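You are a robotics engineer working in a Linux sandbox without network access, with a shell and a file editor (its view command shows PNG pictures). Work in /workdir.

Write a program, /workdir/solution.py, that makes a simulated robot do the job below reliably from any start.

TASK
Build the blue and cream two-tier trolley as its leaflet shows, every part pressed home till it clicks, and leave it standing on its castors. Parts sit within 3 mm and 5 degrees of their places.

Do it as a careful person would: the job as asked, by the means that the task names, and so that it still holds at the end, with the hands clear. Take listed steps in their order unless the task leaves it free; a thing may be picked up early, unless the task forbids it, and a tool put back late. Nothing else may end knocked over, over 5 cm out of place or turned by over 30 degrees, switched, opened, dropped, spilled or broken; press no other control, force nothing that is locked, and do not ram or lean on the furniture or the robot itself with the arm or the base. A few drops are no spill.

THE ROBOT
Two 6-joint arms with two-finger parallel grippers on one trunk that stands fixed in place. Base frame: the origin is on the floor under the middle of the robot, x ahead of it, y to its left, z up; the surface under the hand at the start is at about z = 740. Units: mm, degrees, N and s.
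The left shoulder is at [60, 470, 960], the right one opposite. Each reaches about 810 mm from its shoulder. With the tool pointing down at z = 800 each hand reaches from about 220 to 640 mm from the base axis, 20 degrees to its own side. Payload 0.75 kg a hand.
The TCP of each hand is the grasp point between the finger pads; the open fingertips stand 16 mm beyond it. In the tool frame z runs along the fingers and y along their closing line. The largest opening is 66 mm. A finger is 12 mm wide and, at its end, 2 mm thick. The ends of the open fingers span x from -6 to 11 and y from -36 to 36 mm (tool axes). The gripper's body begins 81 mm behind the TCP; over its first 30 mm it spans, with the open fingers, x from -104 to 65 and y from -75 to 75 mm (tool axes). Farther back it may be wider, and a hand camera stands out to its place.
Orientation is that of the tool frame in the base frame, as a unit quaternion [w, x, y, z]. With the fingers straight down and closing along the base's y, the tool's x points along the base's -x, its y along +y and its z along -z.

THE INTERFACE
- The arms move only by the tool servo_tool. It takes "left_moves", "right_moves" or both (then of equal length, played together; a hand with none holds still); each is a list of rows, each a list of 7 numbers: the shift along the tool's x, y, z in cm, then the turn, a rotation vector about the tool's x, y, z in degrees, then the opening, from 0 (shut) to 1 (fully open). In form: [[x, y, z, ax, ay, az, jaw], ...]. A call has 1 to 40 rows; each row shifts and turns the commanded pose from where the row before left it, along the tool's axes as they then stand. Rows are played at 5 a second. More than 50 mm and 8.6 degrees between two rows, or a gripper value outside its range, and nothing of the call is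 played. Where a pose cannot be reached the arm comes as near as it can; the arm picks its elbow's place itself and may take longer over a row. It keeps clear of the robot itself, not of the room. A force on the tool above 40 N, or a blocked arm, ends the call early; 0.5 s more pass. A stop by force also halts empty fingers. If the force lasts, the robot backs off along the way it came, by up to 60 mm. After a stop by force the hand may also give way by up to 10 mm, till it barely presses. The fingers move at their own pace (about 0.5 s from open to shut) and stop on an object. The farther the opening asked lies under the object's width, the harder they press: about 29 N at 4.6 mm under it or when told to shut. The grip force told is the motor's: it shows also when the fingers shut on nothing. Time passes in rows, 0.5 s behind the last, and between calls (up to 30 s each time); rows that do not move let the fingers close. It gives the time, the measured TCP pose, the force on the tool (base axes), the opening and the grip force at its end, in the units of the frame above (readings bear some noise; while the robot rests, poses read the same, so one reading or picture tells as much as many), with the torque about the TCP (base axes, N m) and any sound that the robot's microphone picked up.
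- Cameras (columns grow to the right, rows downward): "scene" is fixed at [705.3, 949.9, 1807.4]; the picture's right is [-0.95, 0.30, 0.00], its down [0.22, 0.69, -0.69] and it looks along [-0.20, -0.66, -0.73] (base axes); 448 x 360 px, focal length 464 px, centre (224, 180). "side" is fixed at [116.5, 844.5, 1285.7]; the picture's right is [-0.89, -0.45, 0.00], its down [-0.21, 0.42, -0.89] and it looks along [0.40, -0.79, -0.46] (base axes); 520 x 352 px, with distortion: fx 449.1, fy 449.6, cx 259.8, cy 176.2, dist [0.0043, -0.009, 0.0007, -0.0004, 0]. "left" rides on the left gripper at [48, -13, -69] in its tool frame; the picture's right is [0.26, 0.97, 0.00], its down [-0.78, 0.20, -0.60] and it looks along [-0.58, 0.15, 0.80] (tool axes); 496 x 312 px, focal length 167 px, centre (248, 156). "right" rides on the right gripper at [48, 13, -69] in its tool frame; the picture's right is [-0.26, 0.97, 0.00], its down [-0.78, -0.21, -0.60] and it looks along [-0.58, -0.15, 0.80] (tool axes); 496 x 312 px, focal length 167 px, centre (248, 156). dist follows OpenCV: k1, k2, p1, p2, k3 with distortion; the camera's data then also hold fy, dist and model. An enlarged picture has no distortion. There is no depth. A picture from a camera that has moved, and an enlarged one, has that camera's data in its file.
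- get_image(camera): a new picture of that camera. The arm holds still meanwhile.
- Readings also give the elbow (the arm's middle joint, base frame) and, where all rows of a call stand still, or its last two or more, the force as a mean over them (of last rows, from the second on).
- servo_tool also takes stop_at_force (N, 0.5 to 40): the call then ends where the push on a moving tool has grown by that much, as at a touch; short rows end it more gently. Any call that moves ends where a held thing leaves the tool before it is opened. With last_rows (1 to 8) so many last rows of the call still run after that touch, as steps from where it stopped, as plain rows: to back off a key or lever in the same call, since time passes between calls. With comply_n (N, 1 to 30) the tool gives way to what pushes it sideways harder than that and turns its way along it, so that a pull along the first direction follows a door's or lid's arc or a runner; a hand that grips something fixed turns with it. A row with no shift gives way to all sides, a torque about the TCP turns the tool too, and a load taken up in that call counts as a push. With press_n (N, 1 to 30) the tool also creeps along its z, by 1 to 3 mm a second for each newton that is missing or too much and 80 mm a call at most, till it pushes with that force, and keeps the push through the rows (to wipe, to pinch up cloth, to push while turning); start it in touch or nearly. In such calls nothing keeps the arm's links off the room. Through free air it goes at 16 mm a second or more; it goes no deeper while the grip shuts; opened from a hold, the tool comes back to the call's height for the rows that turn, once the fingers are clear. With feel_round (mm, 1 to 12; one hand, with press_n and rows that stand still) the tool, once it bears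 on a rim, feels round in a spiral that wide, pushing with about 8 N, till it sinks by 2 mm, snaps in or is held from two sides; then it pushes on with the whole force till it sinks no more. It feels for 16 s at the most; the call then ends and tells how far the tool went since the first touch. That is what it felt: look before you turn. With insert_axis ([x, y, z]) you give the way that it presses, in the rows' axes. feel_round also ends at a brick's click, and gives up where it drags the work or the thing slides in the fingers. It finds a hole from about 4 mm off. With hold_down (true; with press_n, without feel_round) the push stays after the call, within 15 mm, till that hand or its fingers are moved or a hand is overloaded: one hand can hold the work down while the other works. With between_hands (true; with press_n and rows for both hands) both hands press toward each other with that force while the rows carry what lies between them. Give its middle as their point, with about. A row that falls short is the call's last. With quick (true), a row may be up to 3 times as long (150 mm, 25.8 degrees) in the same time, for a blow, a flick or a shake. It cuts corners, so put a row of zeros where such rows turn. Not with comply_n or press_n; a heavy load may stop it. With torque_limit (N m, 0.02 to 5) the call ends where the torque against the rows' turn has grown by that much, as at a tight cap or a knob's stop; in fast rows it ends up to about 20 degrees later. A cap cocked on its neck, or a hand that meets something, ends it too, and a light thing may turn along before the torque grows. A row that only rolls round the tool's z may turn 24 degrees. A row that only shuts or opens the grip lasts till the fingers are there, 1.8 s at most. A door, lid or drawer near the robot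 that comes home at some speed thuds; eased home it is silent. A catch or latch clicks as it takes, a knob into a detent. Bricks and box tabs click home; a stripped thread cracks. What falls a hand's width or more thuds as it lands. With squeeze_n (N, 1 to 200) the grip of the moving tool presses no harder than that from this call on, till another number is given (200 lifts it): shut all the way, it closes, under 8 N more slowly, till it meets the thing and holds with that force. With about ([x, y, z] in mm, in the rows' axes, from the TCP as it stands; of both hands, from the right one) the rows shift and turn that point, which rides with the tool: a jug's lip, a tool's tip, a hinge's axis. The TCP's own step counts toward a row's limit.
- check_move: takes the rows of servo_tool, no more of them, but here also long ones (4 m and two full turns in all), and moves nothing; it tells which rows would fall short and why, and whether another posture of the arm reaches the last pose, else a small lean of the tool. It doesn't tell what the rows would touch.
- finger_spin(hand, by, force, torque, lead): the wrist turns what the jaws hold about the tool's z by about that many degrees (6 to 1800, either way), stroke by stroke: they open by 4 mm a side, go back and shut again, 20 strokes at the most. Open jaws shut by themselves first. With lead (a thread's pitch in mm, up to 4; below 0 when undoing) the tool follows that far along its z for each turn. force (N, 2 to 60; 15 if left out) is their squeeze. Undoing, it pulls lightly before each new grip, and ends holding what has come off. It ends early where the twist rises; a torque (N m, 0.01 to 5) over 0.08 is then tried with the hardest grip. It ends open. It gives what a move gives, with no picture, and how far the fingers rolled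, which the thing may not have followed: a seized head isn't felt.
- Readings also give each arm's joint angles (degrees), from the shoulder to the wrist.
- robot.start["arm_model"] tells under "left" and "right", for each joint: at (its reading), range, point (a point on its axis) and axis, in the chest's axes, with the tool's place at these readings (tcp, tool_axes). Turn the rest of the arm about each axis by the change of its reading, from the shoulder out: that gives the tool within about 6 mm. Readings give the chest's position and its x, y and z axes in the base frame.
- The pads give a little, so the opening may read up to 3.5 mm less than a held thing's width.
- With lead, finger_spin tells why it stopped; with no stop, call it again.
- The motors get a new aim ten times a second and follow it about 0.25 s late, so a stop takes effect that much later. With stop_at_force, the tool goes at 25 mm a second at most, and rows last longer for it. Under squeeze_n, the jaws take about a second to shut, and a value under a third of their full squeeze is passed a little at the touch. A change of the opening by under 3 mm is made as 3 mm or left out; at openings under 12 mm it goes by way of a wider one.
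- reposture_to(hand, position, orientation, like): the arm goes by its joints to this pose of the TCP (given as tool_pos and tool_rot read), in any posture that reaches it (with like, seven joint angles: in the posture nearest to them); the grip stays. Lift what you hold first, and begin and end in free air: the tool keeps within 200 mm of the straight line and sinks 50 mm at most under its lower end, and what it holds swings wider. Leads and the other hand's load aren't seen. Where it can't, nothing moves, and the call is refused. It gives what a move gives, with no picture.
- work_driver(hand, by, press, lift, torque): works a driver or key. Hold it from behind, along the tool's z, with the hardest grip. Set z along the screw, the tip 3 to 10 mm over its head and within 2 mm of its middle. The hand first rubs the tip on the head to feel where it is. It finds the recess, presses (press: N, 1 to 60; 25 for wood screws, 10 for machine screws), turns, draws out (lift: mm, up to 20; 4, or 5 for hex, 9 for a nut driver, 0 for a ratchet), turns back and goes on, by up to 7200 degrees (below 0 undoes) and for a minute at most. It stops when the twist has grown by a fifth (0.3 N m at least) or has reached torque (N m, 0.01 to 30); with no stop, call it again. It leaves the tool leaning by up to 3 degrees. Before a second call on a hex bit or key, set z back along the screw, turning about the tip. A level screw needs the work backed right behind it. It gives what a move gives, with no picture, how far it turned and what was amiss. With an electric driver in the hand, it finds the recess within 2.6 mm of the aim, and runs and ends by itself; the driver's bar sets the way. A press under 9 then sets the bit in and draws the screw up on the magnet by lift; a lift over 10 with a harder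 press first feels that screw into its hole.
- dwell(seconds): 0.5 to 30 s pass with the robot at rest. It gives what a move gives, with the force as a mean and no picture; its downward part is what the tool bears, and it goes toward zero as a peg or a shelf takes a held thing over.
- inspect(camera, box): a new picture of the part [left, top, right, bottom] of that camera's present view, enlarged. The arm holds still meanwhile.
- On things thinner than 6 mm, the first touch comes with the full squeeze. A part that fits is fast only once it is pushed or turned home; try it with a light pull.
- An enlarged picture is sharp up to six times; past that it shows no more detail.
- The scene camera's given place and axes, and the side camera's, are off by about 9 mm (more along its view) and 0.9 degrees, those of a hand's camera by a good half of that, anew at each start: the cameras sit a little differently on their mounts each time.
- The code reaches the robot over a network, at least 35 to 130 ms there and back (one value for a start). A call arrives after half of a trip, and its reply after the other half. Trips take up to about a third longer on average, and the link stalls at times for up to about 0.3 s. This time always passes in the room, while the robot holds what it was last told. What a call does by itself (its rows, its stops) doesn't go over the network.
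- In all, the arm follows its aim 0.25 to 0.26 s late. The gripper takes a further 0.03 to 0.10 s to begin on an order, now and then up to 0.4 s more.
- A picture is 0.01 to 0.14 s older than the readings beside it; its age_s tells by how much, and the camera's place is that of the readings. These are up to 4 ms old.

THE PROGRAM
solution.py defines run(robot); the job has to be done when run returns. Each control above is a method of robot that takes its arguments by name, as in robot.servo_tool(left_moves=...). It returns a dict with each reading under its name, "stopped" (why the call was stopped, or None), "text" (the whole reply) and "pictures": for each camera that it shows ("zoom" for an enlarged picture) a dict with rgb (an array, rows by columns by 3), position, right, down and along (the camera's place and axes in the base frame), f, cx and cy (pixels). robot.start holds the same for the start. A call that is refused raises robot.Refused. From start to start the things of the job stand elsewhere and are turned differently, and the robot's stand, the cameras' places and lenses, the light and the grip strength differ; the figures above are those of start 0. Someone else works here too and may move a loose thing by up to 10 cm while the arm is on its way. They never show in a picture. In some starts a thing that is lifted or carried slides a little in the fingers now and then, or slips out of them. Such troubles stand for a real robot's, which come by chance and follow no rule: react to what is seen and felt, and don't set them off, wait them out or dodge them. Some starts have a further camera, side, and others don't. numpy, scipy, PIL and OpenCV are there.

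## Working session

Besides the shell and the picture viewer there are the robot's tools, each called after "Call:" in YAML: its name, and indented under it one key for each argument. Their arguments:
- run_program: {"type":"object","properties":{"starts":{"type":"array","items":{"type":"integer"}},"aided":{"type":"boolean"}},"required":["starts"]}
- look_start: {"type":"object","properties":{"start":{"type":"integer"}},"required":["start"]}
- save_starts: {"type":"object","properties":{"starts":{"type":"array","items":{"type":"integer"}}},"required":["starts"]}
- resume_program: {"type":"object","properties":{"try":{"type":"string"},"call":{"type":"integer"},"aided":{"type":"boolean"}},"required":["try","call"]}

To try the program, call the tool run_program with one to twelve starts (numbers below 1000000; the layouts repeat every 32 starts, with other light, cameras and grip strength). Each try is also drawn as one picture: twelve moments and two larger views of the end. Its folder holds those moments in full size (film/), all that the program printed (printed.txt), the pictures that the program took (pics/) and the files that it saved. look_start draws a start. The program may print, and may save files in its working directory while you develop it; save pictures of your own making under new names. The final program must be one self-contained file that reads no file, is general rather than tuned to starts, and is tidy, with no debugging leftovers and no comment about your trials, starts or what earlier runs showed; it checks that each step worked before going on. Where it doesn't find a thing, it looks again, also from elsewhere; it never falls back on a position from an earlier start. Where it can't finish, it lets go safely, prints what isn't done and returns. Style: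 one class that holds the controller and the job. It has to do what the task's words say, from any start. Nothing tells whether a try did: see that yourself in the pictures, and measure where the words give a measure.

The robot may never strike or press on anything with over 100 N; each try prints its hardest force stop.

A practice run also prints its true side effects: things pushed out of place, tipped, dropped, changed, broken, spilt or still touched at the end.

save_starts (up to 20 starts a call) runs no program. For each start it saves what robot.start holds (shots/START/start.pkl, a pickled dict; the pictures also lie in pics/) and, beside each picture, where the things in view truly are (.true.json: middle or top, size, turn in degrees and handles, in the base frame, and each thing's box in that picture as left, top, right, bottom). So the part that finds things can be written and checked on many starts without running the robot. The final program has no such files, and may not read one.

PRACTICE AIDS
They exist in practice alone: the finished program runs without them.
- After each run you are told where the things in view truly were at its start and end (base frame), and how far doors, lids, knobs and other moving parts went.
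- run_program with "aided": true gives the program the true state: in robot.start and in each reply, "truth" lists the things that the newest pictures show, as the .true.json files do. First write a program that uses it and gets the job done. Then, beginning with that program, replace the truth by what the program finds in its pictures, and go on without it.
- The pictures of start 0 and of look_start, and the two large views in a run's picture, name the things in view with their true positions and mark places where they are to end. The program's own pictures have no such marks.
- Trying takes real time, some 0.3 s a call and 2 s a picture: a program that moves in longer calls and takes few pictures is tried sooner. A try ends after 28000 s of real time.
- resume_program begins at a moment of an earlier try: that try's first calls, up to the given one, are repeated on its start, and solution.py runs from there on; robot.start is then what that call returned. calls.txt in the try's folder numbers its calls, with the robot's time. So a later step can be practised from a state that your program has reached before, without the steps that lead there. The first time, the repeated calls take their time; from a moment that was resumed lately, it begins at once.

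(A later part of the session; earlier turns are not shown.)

```bash
cd /workdir; cat src/10_math.py src/20_pattern.py
```

```text
"""Builds the two-tier trolley: castors, turn over, tubes, upper tray, end caps.

Lengths are in mm, angles in degrees and forces in N; a pose is a 4 x 4 matrix.
The arms calibrate themselves on the pinwheel pattern of the blue tray, and all
places are measured in the frame that results, with the table top at TABLE.
"""
from itertools import product
from types import SimpleNamespace as Record

import cv2
import numpy as np
from scipy.spatial import cKDTree
from scipy.spatial.transform import Rotation

X, Y, Z = np.eye(3)
HANDS = ("left", "right")
SIDE = {"left": 1, "right": -1}
OTHER = {"left": "right", "right": "left"}
TABLE = 740.0


# ---------------------------------------------------------------- geometry

def rot(vector):
    return Rotation.from_rotvec(np.asarray(vector, float), degrees=True).as_matrix()


def rotvec(R):
    return Rotation.from_matrix(R).as_rotvec(degrees=True)


def about(axis, angle):
    """Rotation matrices about coordinate axis 0, 1 or 2."""
    angle = np.radians(angle)
    R = np.zeros(np.shape(angle) + (3, 3))
    i, j = (axis + 1) % 3, (axis + 2) % 3
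    R[..., axis, axis] = 1
    R[..., i, i] = R[..., j, j] = np.cos(angle)
    R[..., j, i] = np.sin(angle)
    R[..., i, j] = -np.sin(angle)
    return R


def norm(v):
    return np.linalg.norm(v, axis=-1)


def unit(v):
    return np.asarray(v, float) / norm(v)[..., None]


def heading(v):
    return np.degrees(np.arctan2(v[..., 1], v[..., 0]))


def frame(R=np.eye(3), p=(0, 0, 0)):
    R, p = np.asarray(R, float), np.asarray(p, float)
    T = np.zeros(np.broadcast_shapes(R.shape[:-2], p.shape[:-1]) + (4, 4))
    T[..., :3, :3], T[..., :3, 3], T[..., 3, 3] = R, p, 1
    return T


def shift(p):
    return frame(p=p)


def turn(axis, angle):
    return frame(about(axis, angle))


def twist(x):
    return frame(rot(x[:3]), x[3:6])


def inv(T):
    R = np.swapaxes(T[..., :3, :3], -1, -2)
    return frame(R, -(R @ T[..., :3, 3:])[..., 0])


def place(T, points):
    """Points given in the axes of T (one pose or many), in the outer axes."""
    points = np.asarray(points, float)
    origin = T[..., None, :3, 3] if points.ndim > 1 else T[..., :3, 3]
    return points @ np.swapaxes(T[..., :3, :3], -1, -2) + origin


def between(A, B, n):
    """n poses on the straight way from A (left out) to B."""
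    s = np.arange(1, n + 1)[:, None] / n
    R = rot(s * rotvec(B[:3, :3] @ A[:3, :3].T)) @ A[:3, :3]
    return frame(R, A[:3, 3] + s * (B[:3, 3] - A[:3, 3]))


def squared(R):
    u, _, vt = np.linalg.svd(R)
    return u @ vt


def flat(xy, z=0.0):
    return np.c_[xy, np.full(len(xy), z)]


def grid(*values):
    """The columns of all combinations of the values."""
    return np.array(list(product(*values)), float).T


def box(T, size):
    return Record(T=T, half=np.array(size, float) / 2)


def box_distance(solid, points):
    d = np.abs((points - solid.T[:3, 3]) @ solid.T[:3, :3]) - solid.half
    return norm(np.maximum(d, 0)) + np.minimum(d.max(-1), 0)


def fit(residual, x, weights, scales, step=0.02):
    """Robust Gauss-Newton fit with a prior that pulls x to zero."""
    x, weights = np.array(x, float), np.asarray(weights, float)
    for scale in scales:
        r = residual(x)
        J = np.array([residual(x + d) - r for d in step * np.eye(len(x))]) / step
        Jw = J / (1 + (r / scale) ** 2) ** 2
        x -= np.linalg.solve(Jw @ J.T + np.diag(weights ** 2 + 1e-3), Jw @ r + weights ** 2 * x)
    return x


# ---------------------------------------------------------------- the arms

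UPPER_ARM, FOREARM, HAND = np.array([59.55, 0, 300]), 300.0, 199.75
JOINT_RANGE = np.array([[-172, 172], [-100, 67], [28, 172], [-168, 168], [-100, 121], [-168, 168]])
JOINT_SIGN = {"left": np.array([-1, 1, 1, -1, 1, -1]), "right": np.ones(6)}
SAG = np.array([0, 0.158, 0.17, 1.3, 1.1, 0])            # degrees per N m of own weight
GIVE = np.array([1.33, 0.21, 0.23, 3.0, 1.3, 3.0])       # degrees per N m of load
FRICTION = np.array([0.22, 0.25, 0.27, 0.1, 0.07, 0.26])  # degrees by which a joint trails,
DRAG = np.array([0, 0.064, 0.055, 0, 0, 0])               # and how many more per N m
STILL = np.array([0.015, 0.015, 0.025, 0.03, 0.02, 0.1])  # steps too small to turn a joint round for
REACH = 596.0  # of the wrist
OPENING = 66.0
NO_LOAD = np.zeros((0, 4))
PLATFORM = (410, 2000, 1690)  # what the arms stand on, as a box round the origin
IMAGE_SIZE = np.array([496, 312])


def chain(q):
    """Elbow, wrist and tool pose from the shoulder, for joint angles q."""
    base = about(2, q[..., 0])
    elbow = base @ about(1, q[..., 1]) @ UPPER_ARM
    forearm = base @ about(1, q[..., 1] + q[..., 2])
    wrist = elbow + FOREARM * forearm[..., 2]
    R = forearm @ about(2, q[..., 3]) @ about(1, q[..., 4]) @ about(2, q[..., 5])
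    return elbow, wrist, frame(R, wrist + HAND * R[..., 2])


def unchain(T, flip):
    """Joint angles for tool poses T (nan out of reach); flip is the sign of the wrist's bend."""
    R = T[..., :3, :3]
    wrist = T[..., :3, 3] - HAND * R[..., 2]
    upper, far = norm(UPPER_ARM), norm(wrist)
    crank = np.degrees(np.arctan2(UPPER_ARM[0], UPPER_ARM[2]))
    with np.errstate(invalid="ignore"):
        bend = np.arccos((far ** 2 - upper ** 2 - FOREARM ** 2) / (2 * upper * FOREARM))
        rise = np.arccos((far ** 2 + upper ** 2 - FOREARM ** 2) / (2 * upper * far))
    q1 = heading(wrist)
    q2 = np.degrees(np.arctan2(norm(wrist[..., :2]), wrist[..., 2]) - rise) - crank
    q3 = np.degrees(bend) + crank
    M = np.swapaxes(about(2, q1) @ about(1, q2 + q3), -1, -2) @ R
    q4 = heading(flip * M[..., :2, 2])
    q5 = np.degrees(np.arctan2(flip * norm(M[..., :2, 2]), M[..., 2, 2]))
    q6 = np.degrees(np.arctan2(flip * M[..., 2, 1], -flip * M[..., 2, 0]))
    return np.stack([q1, q2, q3, q4, q5, q6], -1)


def allowed(q):
    return ((q > JOINT_RANGE[:, 0]) & (q < JOINT_RANGE[:, 1])).all(-1)


def strain(q):
    """A cost for postures near full stretch, near a joint's end or with a straight wrist."""
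    ends = np.minimum(q - JOINT_RANGE[:, 0], JOINT_RANGE[:, 1] - q)
    bend = np.abs(q[..., 4])
    cost = 30 * (np.clip(1 - ends / [20, 20, 36, 20, 20, 20], 0, 1) ** 2).sum(-1) + 40 * np.clip(2 - bend / 18, 0, 2) ** 2
    return np.where(allowed(q) & (bend > 13), cost + 0.08 * np.abs(q[..., 3]), np.inf)


def weight_torque(q):
    """What the arm's own weight asks of each joint, in N m."""
    elbow, wrist, T = chain(q)
    pitch = about(2, q[..., 0])[..., 1]
    bend = (about(2, q[..., 0]) @ about(1, q[..., 1] + q[..., 2]) @ about(2, q[..., 3]))[..., 1]
    hand = 53 * T[..., :3, 2]
    forearm = hand + 1.2 * (wrist - elbow)
    moments = [0 * hand, forearm + 2.01 * elbow, forearm, hand, hand, 0 * hand]
    axes = [pitch, pitch, pitch, unit(wrist - elbow), bend, bend]
    return np.stack([9.81e-3 * (np.cross(Z, m) * a).sum(-1) for m, a in zip(moments, axes)], -1)


def jacobian(q, point):
    """How a point of the tool moves with each joint, in mm per degree."""
    p = place(chain(q + np.r_[np.zeros((1, 6)), 0.01 * np.eye(6)])[2], point)
    return (p[1:] - p[0]).T / 0.01


def torques(q, point, force):
    """What the joints must add, in N m, for a point of the tool to exert a force."""
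    return np.degrees(force @ jacobian(q, point)) / 1000


def command_for(q, sense, load=0):
    """What the joints must be told so that, moving in that sense, they reach q and exert a load."""
    weight = weight_torque(q)
    return q - SAG * weight + GIVE * load + sense * (FRICTION + DRAG * np.abs(load - weight))


def camera_mount(hand):
    s = SIDE[hand]
    axes = [[0.2565 * s, 0.9665, 0], [-0.776, 0.205 * s, -0.5965], [-0.576, 0.1543 * s, 0.8025]]
    return frame(squared(np.array(axes).T), [48, -13.3 * s, -69.5])


def pointing(yaw, tilt, roll=0):
    """Tool axes: fingers down, then tilted toward the heading yaw, then rolled about themselves."""
    return about(2, yaw) @ about(1, -np.asarray(tilt)) @ np.diag([-1.0, 1, -1]) @ about(2, roll)


def hand_spheres(hand, opening):
    """Spheres (x, y, z, radius) that cover the gripper, with a margin that grows from the tips."""
    spheres = []
    for z, side in product((15, 11, 6, 0, -8, -18, -30, -44, -60), (1, -1)):
        radius = np.interp(z, [-60, -30, 0, 15], [13, 10.5, 3.2, 1.2])
        low, high = np.interp(z, [-60, -30, 15], [-24, -18, -2.5]), np.interp(z, [-60, -30, 15], [31, 20, 9.5])
        y = side * (opening / 2 + radius + 0.05 * (16 - z))
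        for x in np.linspace(low + radius, high - radius, 3):
            spheres.append([x, y, z, radius + 0.04 * (15 - z)])
    spheres += [[x, y, -96, 29] for x, y in product((-13, 13), (-54, -27, 0, 27, 54))]
    spheres += [[50, y - 13 * SIDE[hand], -82, 24] for y in (-10, 10)]
    spheres += [[-55, 0, -114, 33], [-84, 0, -118, 33], [0, 0, -135, 40], [0, 0, -170, 40]]
    return np.array(spheres)


def hands_gap(hand, poses):
    """The gap between a shut hand and the other, a little open, at each of some poses in its axes."""
    own, other = hand_spheres(hand, 12), hand_spheres(OTHER[hand], 26)
    return (norm(place(poses, other[:, :3])[:, :, None] - own[:, :3]) - other[:, 3:] - own[:, 3]).min((1, 2))


# ---------------------------------------------------------------- the trays
# A tray's frame lies in the middle of its underside: x along it, z toward its rim.

TRAY = np.array([298.0, 177.0, 34.0])
FLOOR = 2.5  # where the pattern seems to lie when it is seen from the open side
SOCKETS = np.array([[x, y, 0] for x, y in product((140.3, -140.3), (79.6, -79.6))])
WALLS = np.array([147.8, 87.3])
CASTOR_HEIGHT = 35.1
PITCH = np.array([33.84, 30.82])
PETALS = 9.15 * about(2, 32.5 + 90 * np.arange(4))[:, :2, 0]
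CELLS = np.array(list(product(range(-8, 16), range(-8, 13), range(4))))
LATTICE = (CELLS[:, :2] - [3.5, 2]) * PITCH + PETALS[CELLS[:, 2]]
LATTICE_TREE = cKDTree(LATTICE)


def punched(i, j):
    """Whether the floor has a pinwheel in cell (i, j)."""
    return (i >= 0) & (i < 8) & (j >= 0) & (j < 5) & ~((j == 2) & ((i == 3) | (i == 4)))


def tray_box(T):
    return box(T @ shift(Z * TRAY[2] / 2), TRAY)


def project(view, points):
    p = place(inv(view.T), points)
    return view.centre + view.f * p[..., :2] / np.maximum(p[..., 2:], 1)


def onto(view, plane, pixels):
    """Where the pixels' rays meet the plane z = 0 of a frame, in that frame."""
    T = inv(plane) @ view.T
    rays = flat((pixels - view.centre) / view.f, 1) @ T[:3, :3].T
    return (T[:3, 3] - rays * (T[2, 3] / rays[:, 2:]))[:, :2]


def rectify(view, plane, extent, scale):
    """The picture as it lies on a plane, within +-extent, and where it covers the plane."""
    u, v = np.meshgrid(*(np.arange(-e, e, 1 / scale, dtype=np.float32) for e in extent))
    T = (inv(view.T) @ plane).astype(np.float32)
    x, y, z = (T[i, 0] * u + T[i, 1] * v + T[i, 3] for i in range(3))
    u, v = (np.float32(c - 0.5) + np.float32(view.f) * a / np.maximum(z, 1) for c, a in zip(view.centre, (x, y)))
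    height, width = view.rgb.shape[:2]
    seen = (z > 20) & (u > 0) & (u < width - 1) & (v > 0) & (v < height - 1)
    image = cv2.remap(view.rgb, np.clip(u, -1, width), np.clip(v, -1, height), cv2.INTER_LINEAR,
                      borderMode=cv2.BORDER_REPLICATE)
    return image.astype(np.float32), seen


def refine_plane(view, plane, points, pixels):
    K = np.array([[view.f, 0, view.centre[0]], [0, view.f, view.centre[1]], [0, 0, 1]])
    T = inv(view.T) @ plane
    r, t = cv2.solvePnPRefineLM(flat(points), np.ascontiguousarray(pixels), K, None,
                                cv2.Rodrigues(T[:3, :3])[0], T[:3, 3:].copy())
    return view.T @ frame(cv2.Rodrigues(r)[0], t.ravel())


def petal_spots(view, plane, extent=(230, 230), scale=1.5):
    """The middles of petal-sized dark spots, on the plane."""
    image, seen = rectify(view, plane, extent, scale)
    light = cv2.GaussianBlur(image[..., 2], (0, 0), 0.7)
    ground = cv2.morphologyEx(light, cv2.MORPH_CLOSE, np.ones((int(11 * scale) | 1,) * 2))
    dark = (light < 0.78 * (ground + 1)) | ~seen
    _, _, stats, middles = cv2.connectedComponentsWithStats(dark.astype(np.uint8), connectivity=4)
    area = stats[:, 4] / scale ** 2
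    return middles[(area > 22) & (area < 100) & (stats[:, 2:4].max(1) < 17 * scale)] / scale - extent


def seed_lattice(spots, tree, seed):
    """Lays the lattice on the spots round one of them: (pose in the plane, spots, lattice points)."""
    near = np.array(tree.query_ball_point(spots[seed], 42))
    offsets = (spots[near] - spots[seed]) @ [1, 1j]
    best, least = None, np.inf
    for neighbour, petal, way in product(tree.query(spots[seed], 3)[1][1:], (0, 1), (1, -1)):
        home = LATTICE[(CELLS == [3, 2, petal]).all(1)][0]
        spin = (PETALS[(petal + way) % 4] - PETALS[petal]) @ [1, 1j] / ((spots[neighbour] - spots[seed]) @ [1, 1j])
        turned = offsets * spin / abs(spin)
        miss, index = LATTICE_TREE.query(np.c_[turned.real, turned.imag] + home)
        if (miss < 5).sum() < 8:
            continue
        affine = np.linalg.lstsq(flat(spots[near][miss < 5], 1), LATTICE[index[miss < 5]], rcond=None)[0]
        miss, index = LATTICE_TREE.query(flat(spots[near], 1) @ affine)
        cost = np.minimum(miss, 3).mean() + 8 * np.abs(np.linalg.svd(affine[:2])[1] - 1).sum()
        if cost < least and (miss < 3).sum() >= 8:
            pose = shift([*spots[seed], 0]) @ turn(2, -np.degrees(np.angle(spin))) @ shift([*-home, 0])
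            best, least = (pose, near[miss < 3], index[miss < 3]), cost
    return best


def find_pattern(view, guess):
    """The pose of a tray's pattern near the plane of guess, or None."""
    spots = petal_spots(view, guess)
    if len(spots) < 20:
        return None
    pixels, tree = project(view, place(guess, flat(spots))), cKDTree(spots)
    regular = np.abs(tree.query(spots, 3)[0][:, 1:] - 13).max(1) < 2.5
    crowd = regular * np.array([len(near) for near in tree.query_ball_point(spots, 36)])
    used, cells, pose = np.zeros(len(spots), bool), None, None
    for seed in np.argsort(-crowd)[:10]:
        start = None if used[seed] or used.mean() > 0.7 else seed_lattice(spots, tree, seed)
        if start is None:
            continue
        T = refine_plane(view, guess @ start[0], LATTICE[start[2]], pixels[start[1]])
        for radius, tolerance in ((60, 3), (90, 3), (140, 2.5), (400, 2.5), (400, 1.3)):
            miss, index = LATTICE_TREE.query(onto(view, T, pixels))
            good = (miss < tolerance) & (norm(spots - spots[seed]) < radius)
            if good.sum() < 8:
                break
            T = refine_plane(view, T, LATTICE[index[good]], pixels[good])
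        if good.sum() > max(used.sum(), 19):
            used, cells, pose = good, index[good], T
    if pose is None:
        return None
    (i, j), expected = CELLS[cells, :2].T, place(inv(pose), guess[:3, 3])[:2]
    ranking = sorted(((punched(i - a, j - b).sum() - norm(PITCH * [a, b] - expected) / 25, a, b)
                      for a, b in product(range(-5, 6), range(-4, 5))), reverse=True)
    score, a, b = ranking[0]
    inside = punched(i - a, j - b)
    points, pixels = LATTICE[cells[inside]] - PITCH * [a, b], pixels[used][inside]
    pose = refine_plane(view, pose @ shift([*PITCH * [a, b], 0]), points, pixels)
    if pose[:3, 0] @ guess[:3, 0] < 0:
        pose, points = pose @ turn(2, 180), -points
    return Record(T=pose, points=points, pixels=pixels, view=view, lead=score - ranking[1][0])
```

```bash
cd /workdir; cat src/50_control.py
```

```text
class TrolleyBuilder:
    """The controller of both arms and the job."""

    def __init__(self, robot):
        self.robot, self.reading = robot, robot.start
        self.arms = {hand: Record(
            shoulder=np.add(robot.start["arm_model"][hand]["point"][1], robot.start["chest position"]),
            offsets=np.zeros(6), base=np.eye(4), eye=camera_mount(hand), command=None, sense=np.ones(6),
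            opening=OPENING, hold=None, inside=None, escape=None, load=NO_LOAD,
            gain=np.ones(3, np.float32)) for hand in HANDS}
        self.focal = robot.start["pictures"]["left"]["f"]
        self.solids, self.trays, self.parts = {"platform": box(np.eye(4), PLATFORM)}, {}, {}
        self.fitted = {kind: set() for kind in SHAPES}
        for hand, arm in self.arms.items():
            arm.base = shift(arm.shoulder)
            self.solids[hand] = box(shift(arm.shoulder - 100 * Z), [200, 200, 260])
        self.snaps, self.stacked, self.site, self.spots = 0, False, None, None
        self.relays, self.awkward = [], []  # where parts were laid down, and where they could not be reached
        self.random = np.random.default_rng(0)

    @staticmethod
    def expect(condition, trouble):
        if not condition:
            raise RuntimeError(trouble)

    # ------------------------------------------------------------ readings and kinematics

    def call(self, control, **arguments):
        self.reading = getattr(self.robot, control)(**arguments)
        for line in self.reading["text"].splitlines():
            if line.startswith("heard"):
                self.snaps += line.count("snap") + line.count("click") - line.count("pop")
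        return not self.reading["stopped"]

    def joints(self, hand):
        """The joint readings, sharpened by the finer reading of the tool's place."""
        q = np.delete(self.reading[hand + "_joint angles"], 2) * JOINT_SIGN[hand]
        miss = self.reading[hand + "_tool_pos"] - self.arms[hand].shoulder - chain(q)[2][:3, 3]
        return q + np.linalg.pinv(jacobian(q, np.zeros(3)), 1e-2) @ miss

    def forward(self, hand, q):
        arm = self.arms[hand]
        return arm.base @ chain(q + arm.offsets)[2]

    def pose(self, hand):
        return self.forward(hand, self.joints(hand))

    def width(self, hand):
        return self.reading[hand + "_grip_width"]

    def inverse(self, hand, T, near=None):
        """Joint angles for tool poses, with the wrist nearest to a posture; nan where there are none."""
        arm = self.arms[hand]
        near = self.joints(hand) if near is None else near
        both = np.array([unchain(inv(arm.base) @ T, flip) - arm.offsets for flip in (1, -1)])
        both[~allowed(both)] = np.nan
        way = np.nan_to_num(np.abs(both - near).sum(-1), nan=np.inf)
        return np.where((way[0] <= way[1])[..., None], both[0], both[1])

    # ------------------------------------------------------------ room

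    def body(self, hand, q, opening=None, load=None):
        """Centres and radii of the spheres that cover the forearm, the hand and its load."""
        arm = self.arms[hand]
        spheres = np.r_[hand_spheres(hand, self.width(hand) if opening is None else opening),
                        arm.load if load is None else load]
        elbow, wrist, T = chain(q + arm.offsets)
        along = np.linspace(0, 1, 7)[:, None]
        forearm = place(arm.base, wrist[..., None, :] * (1 - along) + elbow[..., None, :] * along)
        return (np.concatenate([place(arm.base @ T, spheres[:, :3]), forearm], -2),
                np.r_[spheres[:, 3], np.full(7, 45)])

    def room(self, hand, q, opening=None, load=None, ignore=()):
        """The gap that each posture leaves to the table, the things on it and the other arm."""
        gap = np.full(len(q), -np.inf)
        valid = ~np.isnan(q).any(-1)
        if not valid.any():
            return gap
        centres, radii = self.body(hand, q[valid], opening, load)
        least = np.full(centres.shape[:2], 100.0) if "table" in ignore else centres[..., 2] - TABLE + 3
        low, high = centres.min(0), centres.max(0)
        for name, solid in self.solids.items():
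            close = box_distance(solid, (low + high) / 2) - norm(high - low) / 2 - radii < 30
            if name not in ignore and close.any():
                least[:, close] = np.minimum(least[:, close], box_distance(solid, centres[:, close]))
        if "arm" not in ignore:
            others, sizes = self.body(OTHER[hand], self.joints(OTHER[hand]))
            apart, index = cKDTree(others).query(centres[:, ::3], distance_upper_bound=150)
            least[:, ::3] = np.minimum(least[:, ::3], apart - np.r_[sizes, 0][index] - 25)
        gap[valid] = np.minimum((least - radii).min(-1), 30)
        return gap

    def way_room(self, hand, a, b, margin):
        """Whether the straight way between two postures is free; its ends may be tighter."""
        steps = int(np.abs((b - a) * [3, 3, 2, 1, 1, 0.7]).max() / 4) + 3
        gap = self.room(hand, np.linspace(a, b, steps))
        ramp = np.arange(steps) * 2.0
        return (gap >= np.minimum(margin, np.minimum(gap[0] + ramp, gap[-1] + ramp[::-1]) - 2)).all()

    def detours(self, hand, q, margin):
        """Postures in free air that the arm can go to straight from q."""
        T = self.forward(hand, q)
        x, y, z, back = grid((0, -50), (0, 70 * SIDE[hand]), (0, 50, 140), (0, 90))[:, 1:]
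        moves = frame(p=np.c_[x, y, z]) @ T @ shift(-np.outer(back, Z))
        if margin < 10:
            moves = np.r_[moves, shift(self.random.normal(size=(30, 3)) * 35) @ T @ frame(rot(self.random.normal(size=(30, 3)) * 10))]
        options = np.r_[self.inverse(hand, moves, q), [self.home(hand)],
                        q + self.random.normal(size=(20, 6)) * [15, 15, 15, 20, 25, 20] - [0, 20, 0, 0, 0, 0]]
        options = options[allowed(options) & (np.abs(options[:, 4]) > 10) & (self.room(hand, options) > margin / 2)]
        return [via for via in options if self.way_room(hand, q, via, margin)]

    def route(self, hand, start, goal):
        """Postures that lead to the goal through free air, or None. It grows ways from both ends until two meet."""
        outward, inward, tried = [[start]], [[goal]], set()
        for margin in np.repeat([12, 6, 2, -2], 4):
            lengths = [np.array([norm(np.diff(way, axis=0)).sum() for way in ways]) for ways in (outward, inward)]
            gaps = norm(np.array([way[-1] for way in outward])[:, None] - [way[-1] for way in inward])
            order = zip(*np.unravel_index(np.argsort(np.add.outer(*lengths) + 1.2 * gaps, axis=None), gaps.shape))
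            for a, b in [pair for pair in order if (*pair, margin) not in tried][:80]:
                tried.add((a, b, margin))
                if self.way_room(hand, outward[a][-1], inward[b][-1], margin):
                    return outward[a][1:] + inward[b][::-1]
            for ways in (outward, inward):
                way = ways[self.random.integers(len(ways))]
                ways += [way + [via] for via in self.detours(hand, way[-1], margin)]
        return None

    def effort(self, hand, ways):
        """The strain of following each way, a row of tool poses, with the better bend of the wrist."""
        arm = self.arms[hand]
        return np.min([strain(unchain(inv(arm.base) @ ways, flip) - arm.offsets).max(-1) for flip in (1, -1)], 0)

    def plan(self, hand, ways, cost=0, margin=0, **room):
        """The best of several ways, each a row of tool poses, that the arm can follow; or None."""
        arm = self.arms[hand]
        q = np.concatenate([unchain(inv(arm.base) @ ways, flip) - arm.offsets for flip in (1, -1)])
        cost = (np.tile(cost + np.zeros(len(ways)), 2) + strain(q).max(1)
                + 0.02 * np.abs(q[:, 0] - self.joints(hand)).sum(1))
        cost[np.isnan(cost) | (np.abs(q - np.roll(q, 1, 1))[:, 1:] > 50).any((1, 2))] = np.inf
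        order, best = np.argsort(cost)[:np.isfinite(cost).sum()], None
        for some in np.array_split(order, len(order) * q.shape[1] // 150 + 1):
            if len(some) == 0 or (best and cost[some[0]] > best.cost):
                break
            gap = self.room(hand, q[some].reshape(-1, 6), **room).reshape(len(some), -1) - margin
            tight = 20 * np.exp(-np.abs(gap.min(1)) / 3) + 20 * np.exp(-np.abs(gap[:, 0]) / 5)
            total = np.where(gap.min(1) > 0, cost[some] + tight, np.inf)
            i = some[total.argmin()]
            if total.min() < (best.cost if best else np.inf):
                best = Record(hand=hand, index=i % len(ways), poses=ways[i % len(ways)], q=q[i], cost=total.min())
        return best

    # ------------------------------------------------------------ motion

    @staticmethod
    def home(hand):
        return np.array([-15.0 * SIDE[hand], -25, 105, 0, 85, 0])

    def swing(self, hand, q):
        """Goes straight through joint space, and so learns again what the arm is commanded to."""
        arm = self.arms[hand]
        sense = np.tanh((q - self.joints(hand)) / 0.3)
        command = command_for(q, sense)
        T = chain(command)[2]
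        done = self.call("reposture_to", hand=hand, position=(T[:3, 3] + arm.shoulder).tolist(),
                         orientation=np.roll(Rotation.from_matrix(T[:3, :3]).as_quat(), 1).tolist(),
                         like=np.insert(command * JOINT_SIGN[hand], 2, 0).tolist())
        arm.command, arm.sense = command if done else None, sense
        return done

    def travel(self, hand, goal):
        """Takes the hand through free air to a posture. False if there is no way or something stopped it."""
        pending = self.route(hand, self.joints(hand), goal)
        if not pending:
            legs = [self.route(hand, self.joints(hand), self.home(hand)), self.route(hand, self.home(hand), goal)]
            pending = all(legs) and legs[0] + legs[1]
        for _ in range(40 if pending else 0):
            try:
                if not self.swing(hand, pending[0]):
                    break
                pending.pop(0)
                if not pending:
                    return True
            except self.robot.Refused:
                start = self.joints(hand)
                share = min((0.5, 0.35, 0.65), key=lambda s: abs(start[4] + s * (pending[0] - start)[4]) < 12)
                pending.insert(0, start + share * (pending[0] - start))
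        return False

    def park(self, *hands):
        """Takes the hands out of the way; if one is hemmed in, it goes after the other."""
        for hand in hands * 2:
            if np.abs(self.joints(hand) - self.home(hand)).max() > 5:
                self.travel(hand, self.home(hand))
        self.expect(all(np.abs(self.joints(hand) - self.home(hand)).max() < 10 for hand in hands), "an arm is hemmed in")

    def play(self, commands, **options):
        """Plays equally long lists of joint commands, each from the arm's present one. False if stopped."""
        q = np.array([[self.arms[hand].command, *commands[hand]] for hand in commands])
        needed = np.r_[True, (np.abs(np.diff(q, axis=1))[..., :3] > 0.1).any((0, 2))] | (np.arange(q.shape[1]) % 2 == 0)
        needed[-1] = True
        aims = chain(q[:, needed])[2]
        steps = inv(aims[:, :-1]) @ aims[:, 1:]
        turns = norm(rotvec(steps[..., :3, :3].reshape(-1, 3, 3))).reshape(steps.shape[:2])
        parts = np.maximum(turns / 5, norm(steps[..., :3, 3]) / 25).max(0).astype(int) + 1
        rows = {}
        for hand, moves in zip(commands, steps):
            pieces = [np.r_[[np.eye(4)], between(np.eye(4), move, n)] for move, n in zip(moves, parts)]
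            moves = np.concatenate([inv(p[:-1]) @ p[1:] for p in pieces] + [[np.eye(4)] * 2])
            rows[hand] = np.c_[moves[:, :3, 3] / 10, rotvec(moves[:, :3, :3]),
                               np.full(len(moves), self.arms[hand].opening / OPENING)].tolist()
        done = all(self.call("servo_tool", **{h + "_moves": rows[h][first:first + 40] for h in rows}, **options)
                   for first in range(0, parts.sum() + 2, 40))
        for hand in commands:
            self.arms[hand].command = commands[hand][-1] if done else None
        return done

    def follow(self, paths, forces=None, point=None, **options):
        """Takes one or both hands through equally long lists of poses. False if the call was stopped.

        With forces, a point of the tool exerts one of them at each pose. Wherever a joint turns round,
        a row of its own first takes up the joint's friction. Poses beyond the reach are drawn in.
        """
        commands = {}
        for hand, poses in paths.items():
            arm, q = self.arms[hand], self.joints(hand)
            if arm.command is None:
                self.swing(hand, q)
            last, drift = arm.command, np.clip(arm.command - command_for(q, arm.sense), -1.5, 1.5)
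            commands[hand] = []
            for i, T in enumerate(inv(arm.base) @ poses):
                wrist = place(T, -HAND * Z)
                T = shift(unit(wrist) * min(REACH - norm(wrist), 0)) @ T
                goal = min((unchain(T, flip) - arm.offsets for flip in (1, -1)), key=lambda g: np.abs(g - q).sum())
                sense = np.where(np.abs(goal - q) > STILL, np.sign(goal - q), arm.sense)
                load = 0 if forces is None else torques(goal + arm.offsets, point, forces[i])
                before, after = command_for(goal, arm.sense, load) + drift, command_for(goal, sense, load) + drift
                commands[hand] += [last + after - before, after]
                last, q, arm.sense = after, goal, sense
        return self.play(commands, **options)

    def glide(self, goals, step=10, **options):
        """Moves one or both hands along straight lines, by about step mm a row."""
        ways = [inv(self.pose(hand)) @ T for hand, T in goals.items()]
        n = int(max(max(norm(T[:3, 3]) / step, norm(rotvec(T[:3, :3])) / 4) for T in ways)) + 1
        return self.follow({hand: between(self.pose(hand), T, n) for hand, T in goals.items()}, **options)

    def eased(self, hand, T, point, weights):
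        """A pose that brings a point of the tool to its place at T, and spares the stiff joints a reversal.

        The weights tell how many mm a degree about each of the tool's axes is worth.
        """
        q = self.joints(hand)
        moves = inv(self.pose(hand)) @ np.r_[self.forward(hand, q + 0.01 * np.eye(6)), [T]]
        effects = np.c_[place(moves, point) - point, rotvec(moves[:, :3, :3]) * weights]
        options = []
        for free in product((1, 0), repeat=3):
            J = effects[:6].T / 0.01 * [*free, 1, 1, 1]
            change = np.linalg.solve(J.T @ J + 0.02 * np.eye(6), J.T @ effects[6])
            turned = (change * self.arms[hand].sense < -STILL)[:3]
            options.append((norm(J @ change - effects[6]) ** 2 + turned @ [0.4, 1.2, 1.2], change))
        return self.forward(hand, q + min(options, key=lambda option: option[0])[1])

    def creep(self, hand, poses, point, weights=0.6):
        """Takes a point of the tool through close poses, with a fresh reading before each."""
        return all(self.follow({hand: [self.eased(hand, T, point, weights)]}, comply_n=30) for T in poses)

    def settle(self, hand, T, point=np.zeros(3), tolerance=0.4, weights=0.6):
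        """Glides to a pose in free air and corrects what is left over. False if it doesn't get there."""
        def miss():
            left = inv(T) @ self.pose(hand)
            return np.hypot(norm(place(left, point) - point), weights / 2 * norm(rotvec(left[:3, :3])))

        if miss() > 4 and not self.glide({hand: T}, 6, comply_n=30):
            return False
        for _ in range(5):
            if not tolerance < miss() < 15 or not self.creep(hand, [T], point, weights):
                break
        return miss() < 5

    def grip(self, hands, opening, **options):
        """Opens or shuts the fingers of a hand, or of several, to an opening in mm."""
        hands = [hands] if hands in HANDS else hands
        for hand in hands:
            self.arms[hand].opening = opening
        self.call("servo_tool", **{h + "_moves": [[0] * 6 + [opening / OPENING]] * 2 for h in hands}, **options)

    # ------------------------------------------------------------ looking

    def picture(self, hand, target=None, size=None):
        """A picture from a hand; with a target, enlarged to take in size mm around it."""
        self.call("dwell", seconds=0.5)
        q = self.joints(hand)
        T = self.forward(hand, q) @ self.arms[hand].eye
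        if target is None:
            reply = self.robot.get_image(camera=hand)
        else:
            p = place(inv(T), target)
            half = IMAGE_SIZE / 2 * np.clip(size * self.focal / p[2] / IMAGE_SIZE[1], 1 / 6, 1)
            middle = np.clip(IMAGE_SIZE / 2 + self.focal * p[:2] / p[2], half, IMAGE_SIZE - half)
            reply = self.robot.inspect(camera=hand, box=[int(v) for v in (*middle - half, *middle + half)])
        shot = reply["pictures"][hand if target is None else "zoom"]
        return Record(rgb=shot["rgb"] * self.arms[hand].gain, f=shot["f"], centre=np.array([shot["cx"], shot["cy"]]),
                      T=T, q=q, hand=hand, fingers=[(self.pose(each), self.width(each)) for each in HANDS])

    def covered(self, view, names=()):
        """The pixels that show a finger or one of the named solids."""
        mask = np.zeros(view.rgb.shape[:2], np.uint8)
        for (tool, opening), side, sections in product(view.fingers, (1, -1), zip(FINGER, FINGER[1:])):
            points = place(tool, [[x, side * (opening / 2 + y), z] for z, *span, thick in sections
                                  for x, y in product(span, (-1, thick))])
            if place(inv(view.T), points)[:, 2].max() > 40:
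                paint(mask, project(view, points))
        for name in set(names) & set(self.solids):
            ends = corners(self.solids[name], 1)
            points = (ends[:, None, None] + (ends[:, None] - ends[:, None, None]) * np.linspace(0, 1, 12)[:, None])
            points = points.reshape(-1, 3)
            points = points[place(inv(view.T), points)[:, 2] > 40]
            if len(points):
                paint(mask, project(view, points))
        return mask > 0

    def hidden(self, hand, eyes, target, ignore=()):
        """Whether a solid or the other hand stands between each eye and the target."""
        way = unit(eyes - target)[:, None] * np.arange(10, 150, 5)[:, None] + target
        centres, radii = self.body(OTHER[hand], self.joints(OTHER[hand]), load=NO_LOAD)
        blocked = (norm(way[:, :, None] - centres) < radii).any((1, 2))
        for name, solid in self.solids.items():
            if name not in ignore:
                blocked |= (box_distance(solid, way) < 4).any(1)
        return blocked

    def viewpoints(self, hand, target, distance, direction=Z, ignore=(), avoid=()):
        """Yields free postures whose camera sees the target from about that direction and distance."""
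        arm = self.arms[hand]
        bearing = heading(target - arm.shoulder)
        yaw, tilt, roll, far = grid(range(-90, 91, 30), (-30, -15, 0, 15, 30, 45, 60), (-60, -30, 0, 30, 60),
                                    (1, 1.3, 1.7))
        R = pointing(bearing + yaw, tilt, roll)
        sight = R @ unit([-0.25, 0.08 * SIDE[hand], 0.97])
        eyes = target - sight * (distance * far)[:, None]
        q = self.inverse(hand, frame(R, eyes - R @ arm.eye[:3, 3]))
        cost = (np.degrees(np.arccos(np.clip(-sight @ unit(direction), -1, 1))) + 50 * (far - 1)
                + 0.04 * np.abs(q - self.joints(hand)).sum(1) + 0.08 * np.abs(q[:, 3]) + 200 * (np.abs(q[:, 4]) < 15))
        for view in avoid:
            cost += 90 * np.clip(1 - norm(unit(view.T[:3, 3] - target) + sight) / 0.65, 0, 1)
        order = np.argsort(cost)[:np.isfinite(cost).sum()]
        for some in np.array_split(order, len(order) // 40 + 1):
            good = some[(self.room(hand, q[some]) > 20) & ~self.hidden(hand, eyes[some], target, ignore)]
            yield from q[good[:1]]

    def look(self, hand, target, distance, size=None, **wishes):
        """Goes to a viewpoint and takes a picture there; None if it gets to none."""
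        for _, q in zip(range(3), self.viewpoints(hand, np.asarray(target, float), distance, **wishes)):
            if self.travel(hand, q):
                return self.picture(hand, target if size else None, size)
        return None

    def look_round(self, count, hand, target, distance, size=None, **wishes):
        """Up to so many pictures of a target, from different sides."""
        views = []
        for _ in range(count):
            view = self.look(hand, target, distance, size, avoid=views, **wishes)
            views += [view] if view else []
        return views
```

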